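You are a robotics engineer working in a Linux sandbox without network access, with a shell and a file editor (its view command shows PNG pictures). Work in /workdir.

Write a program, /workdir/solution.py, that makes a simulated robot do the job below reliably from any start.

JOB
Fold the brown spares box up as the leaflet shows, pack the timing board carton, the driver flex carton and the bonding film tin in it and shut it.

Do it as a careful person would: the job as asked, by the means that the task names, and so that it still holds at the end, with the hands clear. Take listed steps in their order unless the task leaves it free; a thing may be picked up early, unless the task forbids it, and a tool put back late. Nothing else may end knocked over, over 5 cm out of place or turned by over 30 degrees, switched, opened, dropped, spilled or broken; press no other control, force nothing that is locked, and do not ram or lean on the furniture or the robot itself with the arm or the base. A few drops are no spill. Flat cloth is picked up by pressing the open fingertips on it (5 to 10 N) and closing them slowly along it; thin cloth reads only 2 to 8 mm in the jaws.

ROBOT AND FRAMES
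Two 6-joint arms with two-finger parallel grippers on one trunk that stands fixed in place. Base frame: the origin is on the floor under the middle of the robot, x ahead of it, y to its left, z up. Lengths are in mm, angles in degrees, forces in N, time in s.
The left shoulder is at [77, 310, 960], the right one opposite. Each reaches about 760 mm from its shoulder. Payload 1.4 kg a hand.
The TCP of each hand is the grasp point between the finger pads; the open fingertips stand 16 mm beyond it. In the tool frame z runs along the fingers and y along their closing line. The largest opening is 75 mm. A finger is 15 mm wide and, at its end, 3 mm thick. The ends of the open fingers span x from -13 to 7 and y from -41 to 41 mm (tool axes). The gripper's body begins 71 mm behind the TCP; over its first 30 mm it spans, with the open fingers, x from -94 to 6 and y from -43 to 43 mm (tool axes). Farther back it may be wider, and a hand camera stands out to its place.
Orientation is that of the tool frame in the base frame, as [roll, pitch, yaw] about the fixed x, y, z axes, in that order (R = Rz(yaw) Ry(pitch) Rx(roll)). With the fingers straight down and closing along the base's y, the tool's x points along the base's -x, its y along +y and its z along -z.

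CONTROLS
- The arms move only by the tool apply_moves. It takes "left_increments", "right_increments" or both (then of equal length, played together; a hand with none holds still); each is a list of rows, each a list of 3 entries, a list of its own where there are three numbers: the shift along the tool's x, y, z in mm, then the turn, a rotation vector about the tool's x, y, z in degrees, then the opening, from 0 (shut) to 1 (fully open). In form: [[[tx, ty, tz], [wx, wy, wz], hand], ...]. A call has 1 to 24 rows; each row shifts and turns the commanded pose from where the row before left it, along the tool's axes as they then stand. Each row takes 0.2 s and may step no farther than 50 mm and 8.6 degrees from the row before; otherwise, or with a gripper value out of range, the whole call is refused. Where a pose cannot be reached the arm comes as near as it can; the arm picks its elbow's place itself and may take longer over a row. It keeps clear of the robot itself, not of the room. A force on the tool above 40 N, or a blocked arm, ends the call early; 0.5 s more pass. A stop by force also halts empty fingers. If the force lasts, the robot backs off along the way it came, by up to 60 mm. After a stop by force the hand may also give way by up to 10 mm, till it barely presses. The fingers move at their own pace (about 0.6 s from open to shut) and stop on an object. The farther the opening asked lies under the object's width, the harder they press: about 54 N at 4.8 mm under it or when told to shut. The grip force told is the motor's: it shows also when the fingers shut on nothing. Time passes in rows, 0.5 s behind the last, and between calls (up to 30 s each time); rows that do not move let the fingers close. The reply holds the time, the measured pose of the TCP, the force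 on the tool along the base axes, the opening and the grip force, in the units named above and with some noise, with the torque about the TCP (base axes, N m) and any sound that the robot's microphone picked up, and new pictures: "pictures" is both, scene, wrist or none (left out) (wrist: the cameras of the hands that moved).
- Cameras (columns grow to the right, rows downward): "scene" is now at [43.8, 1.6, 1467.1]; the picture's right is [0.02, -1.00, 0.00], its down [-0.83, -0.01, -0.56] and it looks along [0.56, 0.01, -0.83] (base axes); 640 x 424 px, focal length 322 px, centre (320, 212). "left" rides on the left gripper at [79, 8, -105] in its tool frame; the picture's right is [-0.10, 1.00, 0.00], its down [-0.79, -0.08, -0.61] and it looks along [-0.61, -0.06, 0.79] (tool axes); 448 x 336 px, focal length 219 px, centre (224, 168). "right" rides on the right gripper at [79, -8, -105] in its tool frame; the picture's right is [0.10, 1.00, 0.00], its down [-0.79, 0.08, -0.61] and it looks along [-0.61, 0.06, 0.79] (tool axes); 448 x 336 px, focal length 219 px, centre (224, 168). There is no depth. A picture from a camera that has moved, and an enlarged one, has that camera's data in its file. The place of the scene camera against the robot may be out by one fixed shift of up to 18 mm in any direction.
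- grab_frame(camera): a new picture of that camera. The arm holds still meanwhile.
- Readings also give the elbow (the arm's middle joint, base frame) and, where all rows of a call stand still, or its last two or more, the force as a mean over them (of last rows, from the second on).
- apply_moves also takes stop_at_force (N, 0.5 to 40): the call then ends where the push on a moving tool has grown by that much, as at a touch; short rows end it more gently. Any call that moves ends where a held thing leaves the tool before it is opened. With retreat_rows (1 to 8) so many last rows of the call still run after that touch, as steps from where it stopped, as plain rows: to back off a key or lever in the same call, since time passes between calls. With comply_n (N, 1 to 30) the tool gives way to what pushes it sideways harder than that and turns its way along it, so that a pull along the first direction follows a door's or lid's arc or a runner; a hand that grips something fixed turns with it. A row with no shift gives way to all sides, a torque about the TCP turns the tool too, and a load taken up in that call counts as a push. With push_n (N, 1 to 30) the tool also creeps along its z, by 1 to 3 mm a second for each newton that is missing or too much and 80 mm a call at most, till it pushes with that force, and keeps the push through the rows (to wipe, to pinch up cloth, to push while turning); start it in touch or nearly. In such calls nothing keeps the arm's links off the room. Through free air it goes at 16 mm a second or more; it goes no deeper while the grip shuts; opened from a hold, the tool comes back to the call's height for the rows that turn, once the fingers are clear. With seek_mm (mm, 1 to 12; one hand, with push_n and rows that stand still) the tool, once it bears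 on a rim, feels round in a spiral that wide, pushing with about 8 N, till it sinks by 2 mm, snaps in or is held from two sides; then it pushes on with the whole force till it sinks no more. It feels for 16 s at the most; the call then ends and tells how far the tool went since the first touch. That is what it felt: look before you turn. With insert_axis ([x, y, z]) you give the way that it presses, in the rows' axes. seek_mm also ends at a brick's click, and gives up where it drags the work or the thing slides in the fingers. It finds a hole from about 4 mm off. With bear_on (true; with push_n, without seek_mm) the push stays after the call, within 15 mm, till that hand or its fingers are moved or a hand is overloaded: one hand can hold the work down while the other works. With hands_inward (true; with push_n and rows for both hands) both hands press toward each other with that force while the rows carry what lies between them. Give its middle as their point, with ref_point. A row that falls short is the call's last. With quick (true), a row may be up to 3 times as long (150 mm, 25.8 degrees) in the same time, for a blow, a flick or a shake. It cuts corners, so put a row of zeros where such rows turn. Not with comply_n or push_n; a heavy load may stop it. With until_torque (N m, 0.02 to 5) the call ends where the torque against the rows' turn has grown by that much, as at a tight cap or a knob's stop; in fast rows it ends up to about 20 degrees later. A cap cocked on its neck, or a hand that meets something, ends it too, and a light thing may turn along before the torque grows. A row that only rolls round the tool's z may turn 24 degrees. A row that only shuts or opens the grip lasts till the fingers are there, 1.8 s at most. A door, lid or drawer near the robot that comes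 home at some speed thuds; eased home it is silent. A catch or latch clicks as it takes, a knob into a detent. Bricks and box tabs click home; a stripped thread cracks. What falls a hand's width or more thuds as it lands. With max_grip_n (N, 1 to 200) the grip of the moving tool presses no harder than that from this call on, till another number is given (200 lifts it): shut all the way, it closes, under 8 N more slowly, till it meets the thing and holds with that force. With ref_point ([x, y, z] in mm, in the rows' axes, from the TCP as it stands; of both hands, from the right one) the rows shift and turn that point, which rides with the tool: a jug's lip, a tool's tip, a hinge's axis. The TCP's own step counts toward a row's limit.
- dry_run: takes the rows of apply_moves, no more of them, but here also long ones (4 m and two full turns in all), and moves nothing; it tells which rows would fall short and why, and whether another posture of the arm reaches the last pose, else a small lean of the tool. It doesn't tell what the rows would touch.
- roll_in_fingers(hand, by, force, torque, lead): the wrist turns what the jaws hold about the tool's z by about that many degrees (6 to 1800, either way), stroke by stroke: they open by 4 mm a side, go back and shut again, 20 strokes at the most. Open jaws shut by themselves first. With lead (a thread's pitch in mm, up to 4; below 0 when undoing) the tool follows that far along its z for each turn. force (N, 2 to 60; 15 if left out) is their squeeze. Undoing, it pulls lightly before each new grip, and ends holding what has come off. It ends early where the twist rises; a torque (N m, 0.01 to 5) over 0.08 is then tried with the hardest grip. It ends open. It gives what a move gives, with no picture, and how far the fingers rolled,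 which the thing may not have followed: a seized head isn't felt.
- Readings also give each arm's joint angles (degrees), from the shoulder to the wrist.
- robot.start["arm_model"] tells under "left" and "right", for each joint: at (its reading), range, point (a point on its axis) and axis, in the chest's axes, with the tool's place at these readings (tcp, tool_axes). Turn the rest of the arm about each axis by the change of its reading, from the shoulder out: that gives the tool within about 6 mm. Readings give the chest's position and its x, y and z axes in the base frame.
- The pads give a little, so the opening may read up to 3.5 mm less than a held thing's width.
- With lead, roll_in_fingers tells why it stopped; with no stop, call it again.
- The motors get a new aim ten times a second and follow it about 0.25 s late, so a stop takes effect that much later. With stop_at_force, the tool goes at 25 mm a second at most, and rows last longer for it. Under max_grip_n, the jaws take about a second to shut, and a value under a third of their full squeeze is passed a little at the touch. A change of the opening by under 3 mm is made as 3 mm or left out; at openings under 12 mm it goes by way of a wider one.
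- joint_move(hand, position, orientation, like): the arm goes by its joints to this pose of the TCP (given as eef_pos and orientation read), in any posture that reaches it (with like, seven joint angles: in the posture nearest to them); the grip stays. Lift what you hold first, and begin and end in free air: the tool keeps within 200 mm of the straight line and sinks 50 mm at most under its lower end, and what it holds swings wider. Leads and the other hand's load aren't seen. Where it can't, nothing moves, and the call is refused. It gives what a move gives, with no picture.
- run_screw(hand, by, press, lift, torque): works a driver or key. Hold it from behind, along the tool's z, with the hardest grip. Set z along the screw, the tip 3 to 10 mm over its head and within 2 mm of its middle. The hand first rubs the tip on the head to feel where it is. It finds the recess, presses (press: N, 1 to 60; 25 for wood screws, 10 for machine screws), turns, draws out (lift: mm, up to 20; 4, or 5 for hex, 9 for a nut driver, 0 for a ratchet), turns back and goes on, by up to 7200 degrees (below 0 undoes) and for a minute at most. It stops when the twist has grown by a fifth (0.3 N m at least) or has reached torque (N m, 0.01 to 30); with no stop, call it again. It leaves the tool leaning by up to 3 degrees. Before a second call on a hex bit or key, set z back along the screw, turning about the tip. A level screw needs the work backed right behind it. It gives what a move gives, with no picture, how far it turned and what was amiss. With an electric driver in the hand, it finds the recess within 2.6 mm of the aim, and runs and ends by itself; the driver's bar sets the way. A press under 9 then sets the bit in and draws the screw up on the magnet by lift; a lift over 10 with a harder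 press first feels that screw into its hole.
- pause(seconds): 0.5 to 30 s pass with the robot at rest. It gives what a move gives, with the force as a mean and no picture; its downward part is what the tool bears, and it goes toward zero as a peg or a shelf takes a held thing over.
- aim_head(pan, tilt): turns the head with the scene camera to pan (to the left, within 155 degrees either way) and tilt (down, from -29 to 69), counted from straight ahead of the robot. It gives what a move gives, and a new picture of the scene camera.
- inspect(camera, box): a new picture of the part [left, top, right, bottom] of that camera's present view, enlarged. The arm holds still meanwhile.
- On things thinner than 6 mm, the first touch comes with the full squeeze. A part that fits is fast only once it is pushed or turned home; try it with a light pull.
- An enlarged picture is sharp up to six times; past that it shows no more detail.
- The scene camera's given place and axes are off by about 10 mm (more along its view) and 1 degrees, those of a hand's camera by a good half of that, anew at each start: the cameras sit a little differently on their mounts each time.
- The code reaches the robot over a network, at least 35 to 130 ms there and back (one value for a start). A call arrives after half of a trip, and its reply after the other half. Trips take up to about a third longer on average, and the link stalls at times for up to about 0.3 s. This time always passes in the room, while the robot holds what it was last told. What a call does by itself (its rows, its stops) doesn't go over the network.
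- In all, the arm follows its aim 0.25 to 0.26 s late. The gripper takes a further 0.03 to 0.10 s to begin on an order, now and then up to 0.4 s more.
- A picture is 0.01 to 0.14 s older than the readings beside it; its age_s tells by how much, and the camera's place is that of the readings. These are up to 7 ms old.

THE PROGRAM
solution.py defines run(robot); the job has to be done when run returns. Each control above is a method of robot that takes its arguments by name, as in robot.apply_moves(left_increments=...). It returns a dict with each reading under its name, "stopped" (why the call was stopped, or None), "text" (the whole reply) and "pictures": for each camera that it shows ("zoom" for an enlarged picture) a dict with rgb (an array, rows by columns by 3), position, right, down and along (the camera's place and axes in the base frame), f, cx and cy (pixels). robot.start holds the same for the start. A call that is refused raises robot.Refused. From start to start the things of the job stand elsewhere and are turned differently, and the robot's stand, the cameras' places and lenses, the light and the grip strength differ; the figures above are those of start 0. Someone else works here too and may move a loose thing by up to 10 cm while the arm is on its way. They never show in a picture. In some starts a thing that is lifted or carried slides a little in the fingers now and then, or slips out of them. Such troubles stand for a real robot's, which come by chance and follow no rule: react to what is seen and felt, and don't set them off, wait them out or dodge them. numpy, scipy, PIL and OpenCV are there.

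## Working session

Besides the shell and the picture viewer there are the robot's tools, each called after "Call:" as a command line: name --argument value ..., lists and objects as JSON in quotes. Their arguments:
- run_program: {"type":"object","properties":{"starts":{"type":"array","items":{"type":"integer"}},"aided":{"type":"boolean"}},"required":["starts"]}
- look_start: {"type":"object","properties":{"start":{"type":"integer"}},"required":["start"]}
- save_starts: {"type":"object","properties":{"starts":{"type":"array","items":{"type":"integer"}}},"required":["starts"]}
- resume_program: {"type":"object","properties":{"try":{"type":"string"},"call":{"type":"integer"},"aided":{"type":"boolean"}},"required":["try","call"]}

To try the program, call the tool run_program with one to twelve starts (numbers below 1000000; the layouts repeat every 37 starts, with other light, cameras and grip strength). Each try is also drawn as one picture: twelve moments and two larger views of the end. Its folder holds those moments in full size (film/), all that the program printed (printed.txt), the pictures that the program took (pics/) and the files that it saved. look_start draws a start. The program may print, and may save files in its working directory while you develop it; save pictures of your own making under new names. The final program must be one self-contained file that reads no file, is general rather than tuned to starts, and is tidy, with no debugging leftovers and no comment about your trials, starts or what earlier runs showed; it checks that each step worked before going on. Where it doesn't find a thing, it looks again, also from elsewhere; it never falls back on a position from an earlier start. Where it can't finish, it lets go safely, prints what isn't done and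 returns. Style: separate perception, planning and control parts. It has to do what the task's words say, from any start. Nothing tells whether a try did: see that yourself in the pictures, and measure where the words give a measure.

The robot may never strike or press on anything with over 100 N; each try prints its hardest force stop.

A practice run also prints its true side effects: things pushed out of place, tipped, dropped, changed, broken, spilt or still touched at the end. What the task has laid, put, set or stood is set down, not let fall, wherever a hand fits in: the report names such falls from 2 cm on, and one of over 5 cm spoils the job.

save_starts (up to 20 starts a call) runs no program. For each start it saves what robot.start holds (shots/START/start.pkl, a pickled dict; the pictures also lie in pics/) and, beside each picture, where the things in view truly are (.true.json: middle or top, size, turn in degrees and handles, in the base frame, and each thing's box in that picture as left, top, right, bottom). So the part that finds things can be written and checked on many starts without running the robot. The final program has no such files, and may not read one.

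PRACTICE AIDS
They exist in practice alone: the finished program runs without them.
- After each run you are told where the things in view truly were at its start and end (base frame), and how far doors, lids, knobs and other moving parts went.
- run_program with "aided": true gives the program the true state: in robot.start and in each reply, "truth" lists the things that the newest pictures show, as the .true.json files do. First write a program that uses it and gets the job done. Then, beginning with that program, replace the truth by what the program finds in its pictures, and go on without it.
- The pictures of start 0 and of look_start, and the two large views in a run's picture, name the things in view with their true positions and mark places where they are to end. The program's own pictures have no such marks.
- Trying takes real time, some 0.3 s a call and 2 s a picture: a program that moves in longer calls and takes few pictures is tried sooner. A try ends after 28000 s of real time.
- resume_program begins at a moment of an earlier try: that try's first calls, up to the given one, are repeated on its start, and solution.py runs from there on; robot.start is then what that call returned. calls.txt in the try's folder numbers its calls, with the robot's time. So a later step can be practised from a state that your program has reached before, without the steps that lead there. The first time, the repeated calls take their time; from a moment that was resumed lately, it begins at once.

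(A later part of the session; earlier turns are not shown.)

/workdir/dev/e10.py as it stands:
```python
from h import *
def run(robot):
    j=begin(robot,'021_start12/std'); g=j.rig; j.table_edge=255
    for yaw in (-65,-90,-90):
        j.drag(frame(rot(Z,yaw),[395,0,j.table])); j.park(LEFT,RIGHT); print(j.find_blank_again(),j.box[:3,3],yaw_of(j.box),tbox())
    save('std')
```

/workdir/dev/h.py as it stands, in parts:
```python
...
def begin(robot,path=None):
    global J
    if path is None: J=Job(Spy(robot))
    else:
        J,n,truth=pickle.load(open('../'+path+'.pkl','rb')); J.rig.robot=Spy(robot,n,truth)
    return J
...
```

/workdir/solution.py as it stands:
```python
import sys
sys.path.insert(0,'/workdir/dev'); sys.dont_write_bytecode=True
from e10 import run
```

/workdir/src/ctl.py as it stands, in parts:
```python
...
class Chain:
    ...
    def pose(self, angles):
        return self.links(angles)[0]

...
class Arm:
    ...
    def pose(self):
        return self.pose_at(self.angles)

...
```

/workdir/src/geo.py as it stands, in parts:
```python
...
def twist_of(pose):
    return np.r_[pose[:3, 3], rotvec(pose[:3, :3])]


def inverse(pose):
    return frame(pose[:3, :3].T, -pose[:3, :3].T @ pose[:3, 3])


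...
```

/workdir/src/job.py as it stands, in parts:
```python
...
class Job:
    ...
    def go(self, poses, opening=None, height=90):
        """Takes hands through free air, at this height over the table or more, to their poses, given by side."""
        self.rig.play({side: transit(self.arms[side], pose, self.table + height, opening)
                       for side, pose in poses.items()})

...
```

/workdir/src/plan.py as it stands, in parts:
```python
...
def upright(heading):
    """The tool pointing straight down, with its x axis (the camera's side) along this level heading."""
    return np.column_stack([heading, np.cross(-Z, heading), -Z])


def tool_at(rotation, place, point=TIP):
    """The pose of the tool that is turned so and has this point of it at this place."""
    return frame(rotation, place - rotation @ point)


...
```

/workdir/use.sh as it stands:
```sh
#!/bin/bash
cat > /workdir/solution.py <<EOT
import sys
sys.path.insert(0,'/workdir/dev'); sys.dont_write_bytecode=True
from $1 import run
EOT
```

```bash
cd /workdir; awk '/^--- 70/,/^--- 71/' runs/025_start12/text.txt
```

```text
--- 70
clock: 122.0
left_eef_pos: [437.8, 133.2, 757.8]
left_orientation: [179.9, 17.2, 155.6]
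left_contact_force: [-5.1, 2.4, 9.2]
left_moment: [0.01, 0.09, -0.06]
left_grip_width: 0.0
left_grip_force: 45.9
left_joint angles: [23.9, 40.2, 0.0, 103.3, 19.3, 89.9, -0.5]
left_elbow: [233.8, 223.0, 1162.0]
right_eef_pos: [303.9, -121.3, 763.6]
right_orientation: [178.3, 22.7, -144.0]
right_contact_force: [2.6, -0.5, 6.9]
right_moment: [-0.02, -0.06, 0.03]
right_grip_width: 0.0
right_grip_force: 46.0
right_joint angles: [35.2, 19.1, 0.0, 139.9, -1.7, 87.9, -0.7]
right_elbow: [146.9, -239.0, 1209.0]
right hand out of reach, approached as far as the arm can: row 7 (row 7: the arm would meet the robot's body; short by 6.0 mm and 0.0 degrees)
left joints allow a turn about the tool's z of: [120.0, -120.0]
right joints allow a turn about the tool's z of: [0.0, -90.0]
chest position: [-0.2, 0.1, 959.9]
chest axes: [[1.0, 0.0, 0.0002], [0.0, 1.0, 0.0], [-0.0002, 0.0, 1.0]]
head pan, tilt: [-6.8, 61.0
--- 71
```

```bash
cd /workdir/dev; cat > e11.py <<'E'
from h import *
import re
def run(robot):
    j=begin(robot,'021_start12/std'); g=j.rig; s=RIGHT; a=j.arms[s]; out=[]
    j.go({s:tool_at(upright(-X),np.array([400,-150,860.]))})
    now=a.chain.pose(a.command)
    for y in (-250,-120,0,100):
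      for hd in (0,35,-45,-90,90):
        line=[]
        for lean,ld in ((0,0),(20,0),(40,0),(30,90),(-25,0)):
            R=rot(rot(Z,ld)@-Y,lean)@upright(rot(Z,hd)@-X)
            Ts=[tool_at(R,np.array([x,y,745.])) for x in np.arange(380,150,-10)]
            rows=[[t[:3].tolist(),t[3:].tolist(),0] for t in [twist_of(inverse(p)@q) for p,q in zip([now]+Ts,Ts)]]
            t=robot.dry_run(right_increments=rows)['text']
            m=re.search(r'row (\d+): ([^;)]*)',t)
            line.append(f'{380-10*(int(m.group(1))-1)}:{m.group(2)[-9:]}' if m else 'ok'); out.append((y,hd,lean,ld,Ts,t))
        print(y,hd,line)
    print(out[6][-1]); pickle.dump(out,open('dry.pkl','wb'))
E
cd ..; ./use.sh e11
```

```text
(no output)
```

Call:
resume_program --try "runs/021_start12" --call 62

```text
start 12: the program ran to its end; ended at 112 s after 101 calls; force stops 0; side effects: none; picture: runs/026_start12/film.png
truly, at the start (base frame, mm): brown spares box middle [407.0, 56.0, 741.0], turned -94.0 degrees; timing board carton middle [461.0, 271.0, 749.0], turned -92.0 degrees; brown spares box inside top [408.0, 56.0, 743.0], turned -94.0 degrees; driver flex carton middle [341.0, -255.0, 749.0], turned -70.0 degrees; bonding film tin middle [511.0, -257.0, 749.0], turned -98.0 degrees; brown spares box front wall middle [315.0, 63.0, 741.0], turned to -0.0 degrees (shut 90.0, open 0.0); brown spares box wall top middle [289.0, 65.0, 741.0], turned to -0.0 degrees (shut 90.0, open 0.0); brown spares box inner wall middle [264.0, 66.0, 741.0], turned to 0.0 degrees (shut 90.0, open 0.0); brown spares box left front ear middle [321.0, 172.0, 741.0], turned to -0.0 degrees (shut 90.0, open 0.0); brown spares box left side middle [415.0, 165.0, 741.0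], turned to 0.0 degrees (shut 90.0, open 0.0); brown spares box right front ear middle [304.0, -46.0, 741.0], turned to -0.0 degrees (shut 90.0, open 0.0); brown spares box right side middle [398.0, -53.0, 741.0], turned to 0.0 degrees (shut 90.0, open 0.0); brown spares box back wall middle [498.0, 49.0, 741.0], turned to -0.0 degrees (shut 90.0, open 0.0); brown spares box left back ear middle [506.0, 158.0, 741.0], turned to 0.0 degrees (shut 90.0, open 0.0); brown spares box right back ear middle [489.0, -60.0, 741.0], turned to 0.0 degrees (shut 90.0, open 0.0); brown spares box lid middle [584.0, 43.0, 741.0], turned to 0.0 degrees (shut 90.0, open 0.0)
truly, at the end (base frame, mm): brown spares box middle [394.0, 22.0, 742.0], turned -92.0 degrees; timing board carton middle [461.0, 271.0, 749.0], turned -92.0 degrees; brown spares box inside top [396.0, 22.0, 743.0], turned -92.0 degrees; driver flex carton middle [341.0, -255.0, 749.0], turned -70.0 degrees; bonding film tin middle [511.0, -257.0, 749.0], turned -98.0 degrees; brown spares box right side middle [390.0, -87.0, 742.0], turned to 0.2 degrees (shut 90.0, open 0.0); brown spares box right front ear middle [296.0, -83.0, 742.0], turned to -0.0 degrees (shut 90.0, open 0.0); brown spares box right back ear middle [481.0, -91.0, 742.0], turned to 0.2 degrees (shut 90.0, open 0.0); brown spares box front wall middle [302.0, 25.0, 742.0], turned to 0.0 degrees (shut 90.0, open 0.0); brown spares box back wall middle [486.0, 18.0, 742.0], turned to 0.0 degrees (shut 90.0, open 0.0); brown spares box right lid wing middle [571.0, -84.0, 742.0], turned to 0.0 degrees (shut 90.0, open 0.0); brown spares box wall top middle [276.0, 26.0, 742.0], turned to -0.0 degrees (shut 90.0, open 0.0); brown spares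 box inner wall middle [251.0, 27.0, 742.0], turned to -0.0 degrees (shut 90.0, open 0.0); brown spares box lid middle [572.0, 15.0, 742.0], turned to -0.0 degrees (shut 90.0, open 0.0); brown spares box left side middle [398.0, 131.0, 742.0], turned to 0.2 degrees (shut 90.0, open 0.0); brown spares box left front ear middle [304.0, 134.0, 742.0], turned to -0.0 degrees (shut 90.0, open 0.0)
truly, parts that move: brown spares box front wall turns from 90 (shut) to 0 (open) degrees: -0 at the start, -0 to -0 on the way, 0 at the end; brown spares box wall top turns from 90 (shut) to 0 (open) degrees: -0 at the start, -0 to -0 on the way, -0 at the end; brown spares box inner wall turns from 90 (shut) to 0 (open) degrees: 0 at the start, 0 to 0 on the way, -0 at the end; brown spares box left front ear turns from 90 (shut) to 0 (open) degrees: -0 at the start, -0 to -0 on the way, -0 at the end; brown spares box left side turns from 90 (shut) to 0 (open) degrees: 0 at the start, 0 to 0.2 on the way, 0.2 at the end; brown spares box right front ear turns from 90 (shut) to 0 (open) degrees: -0 at the start, -0 to -0 on the way, -0 at the end; brown spares box right side turns from 90 (shut) to 0 (open) degrees: 0 at the start, 0 to 0.2 on the way, 0.2 at the end; brown spares box back wall turns from 90 (shut) to 0 (open) degrees: -0 at the start, -0 to -0 on the way, 0 at the end
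-250 0 ["190:ot's body", "300:ot's body", "320:ot's body", "260:ot's body", 'ok']
-250 35 ["200:ot's body", "280:ot's body", "310:ot's body", "240:ot's body", "170:ot's body"]
-250 -45 ["200:ot's body", "280:ot's body", "310:ot's body", "200:ot's body", "180:ot's body"]
-250 -90 ["220:ot's body", "250:ot's body", '320: shoulder', "220:ot's body", "190:ot's body"]
-250 90 ["220:ot's body", "240:ot's body", "290:ot's body", "220:ot's body", "190:ot's body"]
-120 0 ["160:ot's body", "300:ot's body", "320:ot's body", "260:ot's body", 'ok']
-120 35 ["200:ot's body", "280:ot's body", "310:ot's body", "240:ot's body", "170:ot's body"]
-120 -45 ["200:ot's body", "280:ot's body", "310:ot's body", "200:ot's body", "180:ot's body"]
-120 -90 ['300: shoulder', '350: shoulder', '360: shoulder', "220:ot's body", '200: shoulder']
-120 90 ["220:ot's body", "240:ot's body", "290:ot's body", "220:ot's body", "190:ot's body"]
0 0 ["160:ot's body", "300:ot's body", "320:ot's body", "260:ot's body", '380: shoulder']
0 35 ["200:ot's body", "280:ot's body", "310:ot's body", "240:ot's body", '380: shoulder']
0 -45 ["200:ot's body", "280:ot's body", "310:ot's body", "200:ot's body", "180:ot's body"]
0 -90 ['380: shoulder', '380: shoulder', '380: shoulder', '380: shoulder', '380: shoulder']
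0 90 ["220:ot's body", "240:ot's body", "290:ot's body", "220:ot's body", '380: shoulder']
100 0 ['380:s posture', "300:ot's body", "320:ot's body", "260:ot's body", '380: shoulder']
100 35 ['380:s posture', "280:ot's body", "310:ot's body", "240:ot's body", '380: shoulder']
100 -45 ["200:ot's body", "280:ot's body", "310:ot's body", "200:ot's body", '380: shoulder']
100 -90 ['380: shoulder', '380: shoulder', '380: shoulder', '380: shoulder', '380: shoulder']
100 90 ['380:s posture', "240:ot's body", "290:ot's body", "220:ot's body", '380: shoulder']
right hand would fall short: row 11, 12, 13, 14, 15, 16, 17, 18, 19, 20, 21, 22, 23 (row 11: the arm would meet the robot's body; short by 10.0 mm and 0.0 degrees; no clear posture reaches the last pose from here)
```

```bash
cd /workdir; ls; wc -l src/*.py dev/*.py; cat use.sh; cat solution.py; cat src/geo.py src/blank.py
```

```text
dev
mont.py
old
pics
runs
shots
solution.py
src
start0
tmp
use.sh
  105 src/blank.py
  322 src/ctl.py
   92 src/geo.py
   77 src/job.py
  125 src/plan.py
  121 src/see.py
    6 dev/e10.py
   18 dev/e11.py
    9 dev/e9.py
   47 dev/h.py
    9 dev/t7.py
    9 dev/t8.py
   20 dev/t9.py
  960 total
#!/bin/bash
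cat > /workdir/solution.py <<EOT
import sys
sys.path.insert(0,'/workdir/dev'); sys.dont_write_bytecode=True
from $1 import run
EOT
import sys
sys.path.insert(0,'/workdir/dev'); sys.dont_write_bytecode=True
from e11 import run
import cv2
import numpy as np
from scipy import ndimage
from scipy.optimize import least_squares
from scipy.spatial.transform import Rotation

# =============================================================================
# Geometry. Poses are 4 x 4 matrices; lengths in mm, angles in degrees.
# =============================================================================

X, Y, Z = np.eye(3)


class Trouble(Exception):
    """A step of the job cannot be finished."""


def sin(degrees):
    return np.sin(np.radians(degrees))


def cos(degrees):
    return np.cos(np.radians(degrees))


def length(vector):
    return float(np.linalg.norm(vector))


def wrap(degrees, period=360.0):
    """The same angle between minus and plus half a period."""
    return (degrees + period / 2) % period - period / 2


def rot(axis, degrees):
    x, y, z = np.asarray(axis) / length(axis)
    cross = np.array([[0, -z, y], [z, 0, -x], [-y, x, 0]])
    return np.eye(3) + sin(degrees) * cross + (1 - cos(degrees)) * cross @ cross


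def rotvec(rotation):
    return Rotation.from_matrix(rotation).as_rotvec(degrees=True)


def frame(rotation=np.eye(3), origin=(0, 0, 0)):
    pose = np.eye(4)
    pose[:3, :3], pose[:3, 3] = rotation, origin
    return pose


def shift(offset):
    return frame(origin=offset)


def turn_about(point, axis, degrees):
    rotation = rot(axis, degrees)
    return frame(rotation, point - rotation @ point)


def nudge(twist):
    """The pose for a shift followed by a rotation vector."""
    return frame(Rotation.from_rotvec(twist[3:], degrees=True).as_matrix(), twist[:3])


def twist_of(pose):
    return np.r_[pose[:3, 3], rotvec(pose[:3, :3])]


def inverse(pose):
    return frame(pose[:3, :3].T, -pose[:3, :3].T @ pose[:3, 3])


def apply(pose, points):
    return np.asarray(points, float) @ pose[:3, :3].T + pose[:3, 3]


def yaw_of(pose):
    return float(np.degrees(np.arctan2(pose[1, 0], pose[0, 0])))


def between(first, last, part):
    return first @ nudge(twist_of(inverse(first) @ last) * part)


def steps_between(first, last, stride, turn):
    """How many steps of at most this stride and turn lead from one pose to another."""
    twist = twist_of(inverse(first) @ last)
    return int(np.ceil(max(length(twist[:3]) / stride, length(twist[3:]) / turn, 1)))


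def orthonormal(*columns):
    return Rotation.from_matrix(np.column_stack(columns)).as_matrix()
from geo import *

# =============================================================================
# The box. Its frame lies on the table under the middle of its base: x to the
# right, y towards the lid, z up. A crease reads 0 when flat and 90 when folded.
# =============================================================================

CARD = 2.7
LEFT, RIGHT = -1, 1
BLANK_MIDDLE = np.array([0, 56.0, 0])


def mirrored(outline):
    return [(-x, y) for x, y in outline[::-1]]


def symmetric(half):
    return half + mirrored(half)


class Panel:
    """A flat part of the blank and the crease that joins it to its parent."""

    def __init__(self, parent, crease, axis, outline):
        self.parent = parent
        self.crease = np.array([*crease, CARD / 2])
        self.axis = np.array(axis, float)
        self.outline = np.array(outline, float)


def die_cut():
    """The panels by name, parents first, with their outlines counter-clockwise."""
    panels = {
        'base': Panel(None, (0, 0), X, symmetric([(86.5, -69), (86.5, 69)])),
        'front': Panel('base', (0, -69), -X, symmetric([(88, -114.2), (88, -74), (86.8, -69)])),
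        'top': Panel('front', (0, -114.2), -X, symmetric([(83.5, -120.9), (83.9, -114.2)])),
        'inner': Panel('top', (0, -120.9), -X, symmetric(
            [(29.9, -162.7), (31.8, -165.7), (63.3, -165.7), (65.1, -162.7), (81, -162.7), (83.5, -120.9)])),
        'back': Panel('base', (0, 69), X, symmetric([(86.5, 69), (86.5, 113.8)])),
        'lid': Panel('back', (0, 113.8), X, symmetric([(82.9, 113.8), (82.9, 241.8)])),
        'flap': Panel('lid', (0, 241.8), X, symmetric([(77.1, 241.8), (65.7, 278.8)])),
    }
    for side, place in ((RIGHT, list), (LEFT, mirrored)):
        panels['side', side] = Panel('base', (86.5 * side, 0), -side * Y, place(
            [(86.5, -65.8), (131.7, -65.8), (131.7, 65.8), (86.5, 65.8)]))
        panels['front ear', side] = Panel(('side', side), (0, -65.8), -X, place(
            [(89.9, -65.8), (89.9, -123.6), (119.8, -123.6), (129.7, -103.4), (129.7, -65.8)]))
        panels['back ear', side] = Panel(('side', side), (0, 65.8), X, place(
            [(89.9, 65.8), (129.7, 65.8), (129.7, 98.5), (120.1, 117.8), (89.9, 117.8)]))
        panels['wing', side] = Panel('lid', (82 * side, 0), -side * Y, place(
            [(82, 120.4), (89.3, 121.8), (97.9, 128.3), (107.8, 140.5), (119.3, 160.8), (119.3, 220.8), (82, 236)]))
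    return panels


PANELS = die_cut()
SLOTS = [np.array(place([(29.4, -64), (29.4, -59.8), (66.1, -59.8), (66.1, -64)])) for place in (list, mirrored)]


def panel_poses(folds):
    """For each panel, the pose that takes it from the flat blank to where these crease angles put it."""
    poses = {'base': np.eye(4)}
    for name, panel in PANELS.items():
        if panel.parent:
            poses[name] = poses[panel.parent] @ turn_about(panel.crease, panel.axis, folds.get(name, 0.0))
    return poses


def within(outline, point):
    return cv2.pointPolygonTest(np.float32(outline), (float(point[0]), float(point[1])), True) > -0.01


def on_card(point):
    return any(within(panel.outline, point) for panel in PANELS.values()) and not any(
        within(slot, point) for slot in SLOTS)


class Rim:
    """Points along edges of the box, in its frame, with the way that leads off the card at each."""

    def __init__(self, points, tangents, normals, narrow):
        self.points, self.tangents, self.normals = np.array(points), np.array(tangents), np.array(normals)
        self.narrow = np.array(narrow)      # more card follows close behind these


def flat_rim(names):
    """The cut edges of these panels as they lie flat."""
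    outlines = [PANELS[name].outline for name in names] + (SLOTS if 'base' in names else [])
    samples = []
    for outline in outlines:
        for first, last in zip(outline, np.roll(outline, -1, 0)):
            span = length(last - first)
            along = np.r_[last - first, 0] / span
            normal = np.cross(along, Z)
            count = int(span / 5) if span > 8 else 0
            for k in range(count):
                point = np.r_[first, CARD] + along * (2.5 + (span - 5) * (k + 0.5) / count)
                if not on_card(point + 1.2 * normal):
                    samples.append((point, along, normal, on_card(point + 6 * normal)))
    return Rim(*zip(*samples))


LID_PANELS = ['back', 'lid', 'flap', ('wing', LEFT), ('wing', RIGHT)]
BLANK_RIM = flat_rim(PANELS)
SPINE_RIM = flat_rim(['base', 'front', 'top', 'inner'] + LID_PANELS)
LID_RIM = flat_rim(LID_PANELS)
```

```bash
cd /workdir; cat src/ctl.py
```

```text
from see import *

# =============================================================================
# Control
# =============================================================================

HANDS = {LEFT: 'left', RIGHT: 'right'}
JOINTS = [0, 1, 3, 4, 5, 6]                                 # the readings that belong to driven joints
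LAG = np.array([0.22, 0.95, 0.45, 0.5, 0.57, 0.42])          # how far friction holds each joint back
STIFFNESS = np.radians([80, 80, 80, 10, 10, 10]) * 1000     # of the motors, N mm per degree
FLEX = np.array([0.06, 0.05, 0.1, 0.4, 0.4, 0.4]) / 1000    # beyond the motors, degrees per N mm
PLAY = np.array([0.15, 0.0, 0.0, 0.05, 0.05, 0.05])         # of the gears, to either side
TIP = np.array([0.5, 0.0, 16.0])                            # between the ends of the fingers, in the tool frame
FULL_OPENING = 75.0


def joint_angles(reply, hand):
    return np.array(reply[hand + '_joint angles'])[JOINTS]


def told_pose(reply, hand):
    rotation = Rotation.from_euler('xyz', reply[hand + '_orientation'], degrees=True).as_matrix()
    return frame(rotation, reply[hand + '_eef_pos'])


class Chain:
    """The kinematics of an arm as its controller has them."""

    def __init__(self, start, hand):
        model = start['arm_model'][hand]
        chest = Z * round(start['chest position'][2])
        self.zero = np.array(model['at'])[JOINTS]
        self.low, self.high = np.array(model['range'])[JOINTS].T
        self.points = np.array(model['point'])[JOINTS] + chest
        self.axes = np.array(model['axis'])[JOINTS]
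        self.tool = frame(orthonormal(*model['tool_axes']), model['tcp'] + chest)

    def links(self, angles):
        """The tool's pose, and a point and the axis of each joint."""
        pose, points, axes = np.eye(4), [], []
        for point, axis, angle in zip(self.points, self.axes, angles - self.zero):
            points.append(apply(pose, point))
            axes.append(pose[:3, :3] @ axis)
            pose = pose @ turn_about(point, axis, angle)
        return pose @ self.tool, np.array(points), np.array(axes)

    def pose(self, angles):
        return self.links(angles)[0]

    def solve(self, target, angles):
        """The joint angles near the given ones that reach the target, or None."""
        scale = np.array([1, 1, 1, 3, 3, 3.0])
        for _ in range(60):
            pose, points, axes = self.links(angles)
            error = np.r_[target[:3, 3] - pose[:3, 3], rotvec(target[:3, :3] @ pose[:3, :3].T)] * scale
            if np.abs(error).max() < 0.02:
                return angles
            slopes = np.vstack([np.radians(np.cross(axes, pose[:3, 3] - points).T), axes.T]) * scale[:, None]
            change = np.linalg.solve(slopes.T @ slopes + 0.01 * np.eye(6), slopes.T @ error)
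            angles = np.clip(angles + change * min(1, 20 / np.abs(change).max()), self.low, self.high)
        return None

    def torques(self, angles, point, force):
        """The joint torques with which this point of the tool pushes with this force."""
        pose, points, axes = self.links(angles)
        return np.cross(axes, apply(pose, point) - points) @ force

    def weight_torques(self, angles):
        """The joint torques that carry the arm's own weight."""
        pose, points, axes = self.links(angles)
        middles = (points[1:4] + points[2:5]) / 2
        centres = [*middles, apply(pose, [-44, 0, -150]), apply(pose, [-35, 0, -90])]
        torques = np.zeros(6)
        for link, (centre, weight) in enumerate(zip(centres, (13.7, 9.8, 4.4, 3.9, 6.9)), 2):
            torques[:link] += weight * np.cross(axes[:link], centre - points[:link])[:, 2]
        return torques


class Step:
    """What an arm is to do at one moment. What is left out stays as it was."""

    def __init__(self, pose=None, opening=None, push=None, point=None, angles=None):
        self.pose = pose            # of the tool
        self.opening = opening      # of the fingers
        self.push = push            # the force with which the tool is to push
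        self.point = point          # the point of the tool that pushes
        self.angles = angles        # of the joints, worked out from the pose

    def towards(self, other, part, angles):
        """The step that lies this part of the way to another one."""
        def blend(mine, its):
            return mine if its is None else mine + (np.asarray(its, float) - mine) * part
        return Step(None, blend(self.opening, other.opening), blend(self.push, other.push),
                    blend(self.point, other.point), angles)


class Arm:
    """One soft arm: where it truly is, and the command that brings it to a pose with a push."""

    def __init__(self, start, hand):
        self.hand = hand
        self.chain = Chain(start, hand)
        self.camera = inverse(told_pose(start, hand)) @ View(start['pictures'][hand]).pose
        self.offsets = np.zeros(6)          # true joint angles less their readings
        self.mount = np.eye(4)              # true place of the arm's foot against its told one
        self.lens = np.eye(4)               # true place of the hand camera against its told one
        self.read(start)
        self.goal = Step(opening=start[hand + '_grip_width'], point=TIP)
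        self.forget_command()

    def read(self, reply):
        """Takes the joint angles from the told pose, which is given more finely than they are."""
        coarse = joint_angles(reply, self.hand)
        fine = self.chain.solve(told_pose(reply, self.hand), coarse)
        self.reading = coarse if fine is None or np.abs(fine - coarse).max() > 0.3 else fine

    def forget_command(self):
        """Takes the present readings as the command, as the robot does after a stop."""
        self.command = self.reading.copy()
        self.lead = np.zeros(6)             # against the friction
        self.trim = np.zeros(6)             # against the error that was left
        self.goal.push = np.zeros(3)
        self.goal.angles = self.angles

    def slack(self, angles, strain):
        """How far the links lie beyond the readings when the command leads these by the strain."""
        friction = np.clip(strain, -LAG, LAG)
        torques = self.chain.weight_torques(angles) + STIFFNESS * (strain - friction)
        return self.offsets - FLEX * torques - PLAY * friction / LAG

    @property
    def angles(self):
        return self.reading + self.slack(self.reading, self.command - self.reading)

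    @property
    def pose(self):
        return self.pose_at(self.angles)

    @property
    def aim(self):
        return self.pose_at(self.goal.angles)

    @property
    def miss(self):
        """How far the pushing point is from its goal."""
        return apply(self.pose, self.goal.point) - apply(self.aim, self.goal.point)

    def pose_at(self, angles):
        return self.mount @ self.chain.pose(angles)

    def solve(self, pose, near=None):
        return self.chain.solve(inverse(self.mount) @ pose, self.goal.angles if near is None else near)

    def line(self, steps, stride=20.0, turn=5.0, rise=4.0, last=None, least=1):
        """A path along straight lines through the steps, by at most this stride, turn and rise of force a row."""
        path = [last or self.goal]
        for step in steps:
            first = path[-1]
            start = self.pose_at(first.angles)
            end = start if step.pose is None else step.pose
            count = max(least, steps_between(start, end, stride, turn))
            if step.push is not None:
                count = max(count, int(np.ceil(length(step.push - first.push) / rise)))
            for k in range(1, count + 1):
                angles = self.solve(between(start, end, k / count), path[-1].angles)
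                if angles is None:
                    raise Trouble(f'the {self.hand} hand cannot reach {end[:3, 3].round()}')
                path.append(first.towards(step, k / count, angles))
        return path[1:]

    def command_for(self, step):
        """The command for the next step: it leads by the friction and by the push."""
        change = step.angles - self.goal.angles
        self.lead = np.clip(self.lead + 6 * change, -LAG, LAG)
        self.trim *= 0.97 ** np.abs(change).max()
        self.goal = step
        strain = self.lead + self.trim + self.chain.torques(step.angles, step.point, step.push) / STIFFNESS
        command = step.angles - self.slack(step.angles, strain) + strain
        return np.clip(command, self.chain.low + 0.1, self.chain.high - 0.1)

    def correct(self):
        """Changes lead and trim so that the joints make up what they still lack."""
        lack = self.goal.angles - self.angles
        pose, points, axes = self.chain.links(self.angles)
        levers = np.linalg.norm(np.cross(axes, apply(pose, self.goal.point) - points), axis=1)
        lacking = np.abs(np.radians(lack)) * levers > 0.5
        sliding = np.sign(lack) * self.lead > 0.5 * LAG
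        self.trim += np.where(lacking & sliding, 0.8 * lack, 0)
        self.trim[lacking & ~sliding] = 0
        self.lead = np.where(lacking & ~sliding, np.sign(lack) * LAG * 0.7, self.lead)

    def rows_needed(self, command):
        return steps_between(self.chain.pose(self.command), self.chain.pose(command), 44, 7.6)

    def rows(self, command, count):
        """That many rows of apply_moves, which lead to the command."""
        poses = [self.chain.pose(self.command + (command - self.command) * k / count) for k in range(count + 1)]
        self.command = command
        twists = [twist_of(inverse(first) @ last) for first, last in zip(poses, poses[1:])]
        opening = float(np.clip(self.goal.opening / FULL_OPENING, 0, 1))
        return [[twist[:3].tolist(), twist[3:].tolist(), opening] for twist in twists]

    def calibrate(self, sightings):
        """Fits the arm's errors to sightings (reading, command, true pose of the camera, its covariance)."""
        spread = np.r_[[3.0] * 6, 6, 6, 6, 0.7, 0.7, 0.7, 15, 15, 15, 1, 1, 2]
        self.offsets = np.zeros(6)
        angles = [reading + self.slack(reading, command - reading) for reading, command, *_ in sightings]
        noise = np.diag([0.3, 0.3, 0.3, 0.1, 0.1, 0.1]) ** 2
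        whiteners = [np.linalg.inv(np.linalg.cholesky(covariance + noise)) for *_, covariance in sightings]

        def mount(errors):
            return shift(self.chain.points[0]) @ nudge(errors[12:]) @ shift(-self.chain.points[0])

        def misses(errors):
            foot, lens = mount(errors), self.camera @ nudge(errors[6:12])
            twists = [whitener @ twist_of(inverse(seen) @ foot @ self.chain.pose(q + errors[:6]) @ lens)
                      for q, whitener, (_, _, seen, _) in zip(angles, whiteners, sightings)]
            return np.r_[np.ravel(twists), errors / spread]

        errors = least_squares(misses, np.zeros(18), x_scale=spread, max_nfev=6).x
        fit = least_squares(misses, errors, x_scale=spread, loss='soft_l1', f_scale=2, max_nfev=10)
        self.offsets, self.lens, self.mount = fit.x[:6], nudge(fit.x[6:12]), mount(fit.x)
        self.goal.angles = self.angles
        return float(np.median(np.abs(fit.fun[:-18])))


class Rig:
    """Both arms and the cameras."""

    def __init__(self, robot):
        self.robot = robot
        self.reply = robot.start
        self.arms = {side: Arm(robot.start, hand) for side, hand in HANDS.items()}
        self.head = None                    # the latest wide view of the scene camera
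        self.head_error = np.eye(4)         # true pose of that camera against its told one

    def note(self, reply):
        self.reply = reply
        for arm in self.arms.values():
            arm.read(reply)
        return reply

    def synchronise(self, side):
        """Makes the robot's command and the one kept here the same, by a move to a stated pose."""
        arm = self.arms[side]
        pose = arm.chain.pose(arm.command)
        orientation = Rotation.from_matrix(pose[:3, :3]).as_euler('xyz', degrees=True)
        self.note(self.robot.joint_move(hand=arm.hand, position=pose[:3, 3].tolist(), orientation=orientation.tolist(),
                                        like=np.insert(arm.command, 2, 0).tolist()))

    def play(self, paths, **options):
        """Runs the arms together along their paths, given by side."""
        rows = {self.arms[side]: [] for side in paths}
        for k in range(max(map(len, paths.values()))):
            commands = {arm: arm.command_for(path[min(k, len(path) - 1)]) for arm, path in zip(rows, paths.values())}
            count = max(arm.rows_needed(command) for arm, command in commands.items())
            for arm, command in commands.items():
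                rows[arm] += arm.rows(command, count)
        for first in range(0, max(map(len, rows.values())), 24):
            increments = {arm.hand + '_increments': each[first:first + 24] for arm, each in rows.items()}
            reply = self.note(self.robot.apply_moves(**increments, **options))
            if reply['stopped']:
                for arm in rows:
                    arm.forget_command()
                raise Trouble('a move was stopped: ' + reply['stopped'])

    def move(self, side, *steps, stride=20.0, turn=5.0, **options):
        self.play({side: self.arms[side].line(steps, stride, turn)}, **options)

    def move_both(self, steps, stride=20.0, turn=5.0):
        """Moves the hands through their steps, given by side, so that they reach each step together."""
        paths = {side: [] for side in steps}
        for together in zip(*steps.values()):
            legs = [self.arms[side].line([step], stride, turn, last=(paths[side] or [None])[-1])
                    for side, step in zip(steps, together)]
            count = max(map(len, legs))
            for side, step in zip(steps, together):
                paths[side] += self.arms[side].line([step], last=(paths[side] or [None])[-1], least=count)
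        self.play(paths)

    def settle(self, *sides, within=1.2):
        """Corrects the commands till the hands, in free air, are at their goals."""
        for _ in range(4):
            astray = [side for side in sides if length(self.arms[side].miss) > within]
            if not astray:
                return
            for side in astray:
                self.arms[side].correct()
            self.play({side: [self.arms[side].goal] for side in astray})

    def width(self, side):
        return self.reply[HANDS[side] + '_grip_width']

    def force(self, side):
        return np.array(self.reply[HANDS[side] + '_contact_force'])

    def picture(self, camera):
        return View(self.robot.grab_frame(camera=camera)['pictures'][camera])

    def hand_view(self, side):
        """A picture of this hand's camera, with the camera's true pose."""
        arm = self.arms[side]
        view = self.picture(arm.hand)
        view.pose = arm.pose @ arm.camera @ arm.lens
        return view

    def scene_view(self):
        self.head = self.picture('scene')
        self.head.pose = self.head_error @ self.head.pose
        return self.head

    def close_view(self, points):
        """An enlarged picture of the scene camera that shows these points."""
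        pixels = self.head.project(points)
        size = np.array(self.head.rgb.shape[1::-1], float)
        middle = (pixels.min(0) + pixels.max(0)) / 2
        half = size / 2 * min(1.0, (np.ptp(pixels, axis=0) / size).max() * 1.15)
        middle = np.clip(middle, half, size - half)
        box = [int(round(edge)) for edge in (*(middle - half), *(middle + half))]
        view = View(self.robot.inspect(camera='scene', box=box)['pictures']['zoom'])
        view.pose = self.head.pose
        return view
```

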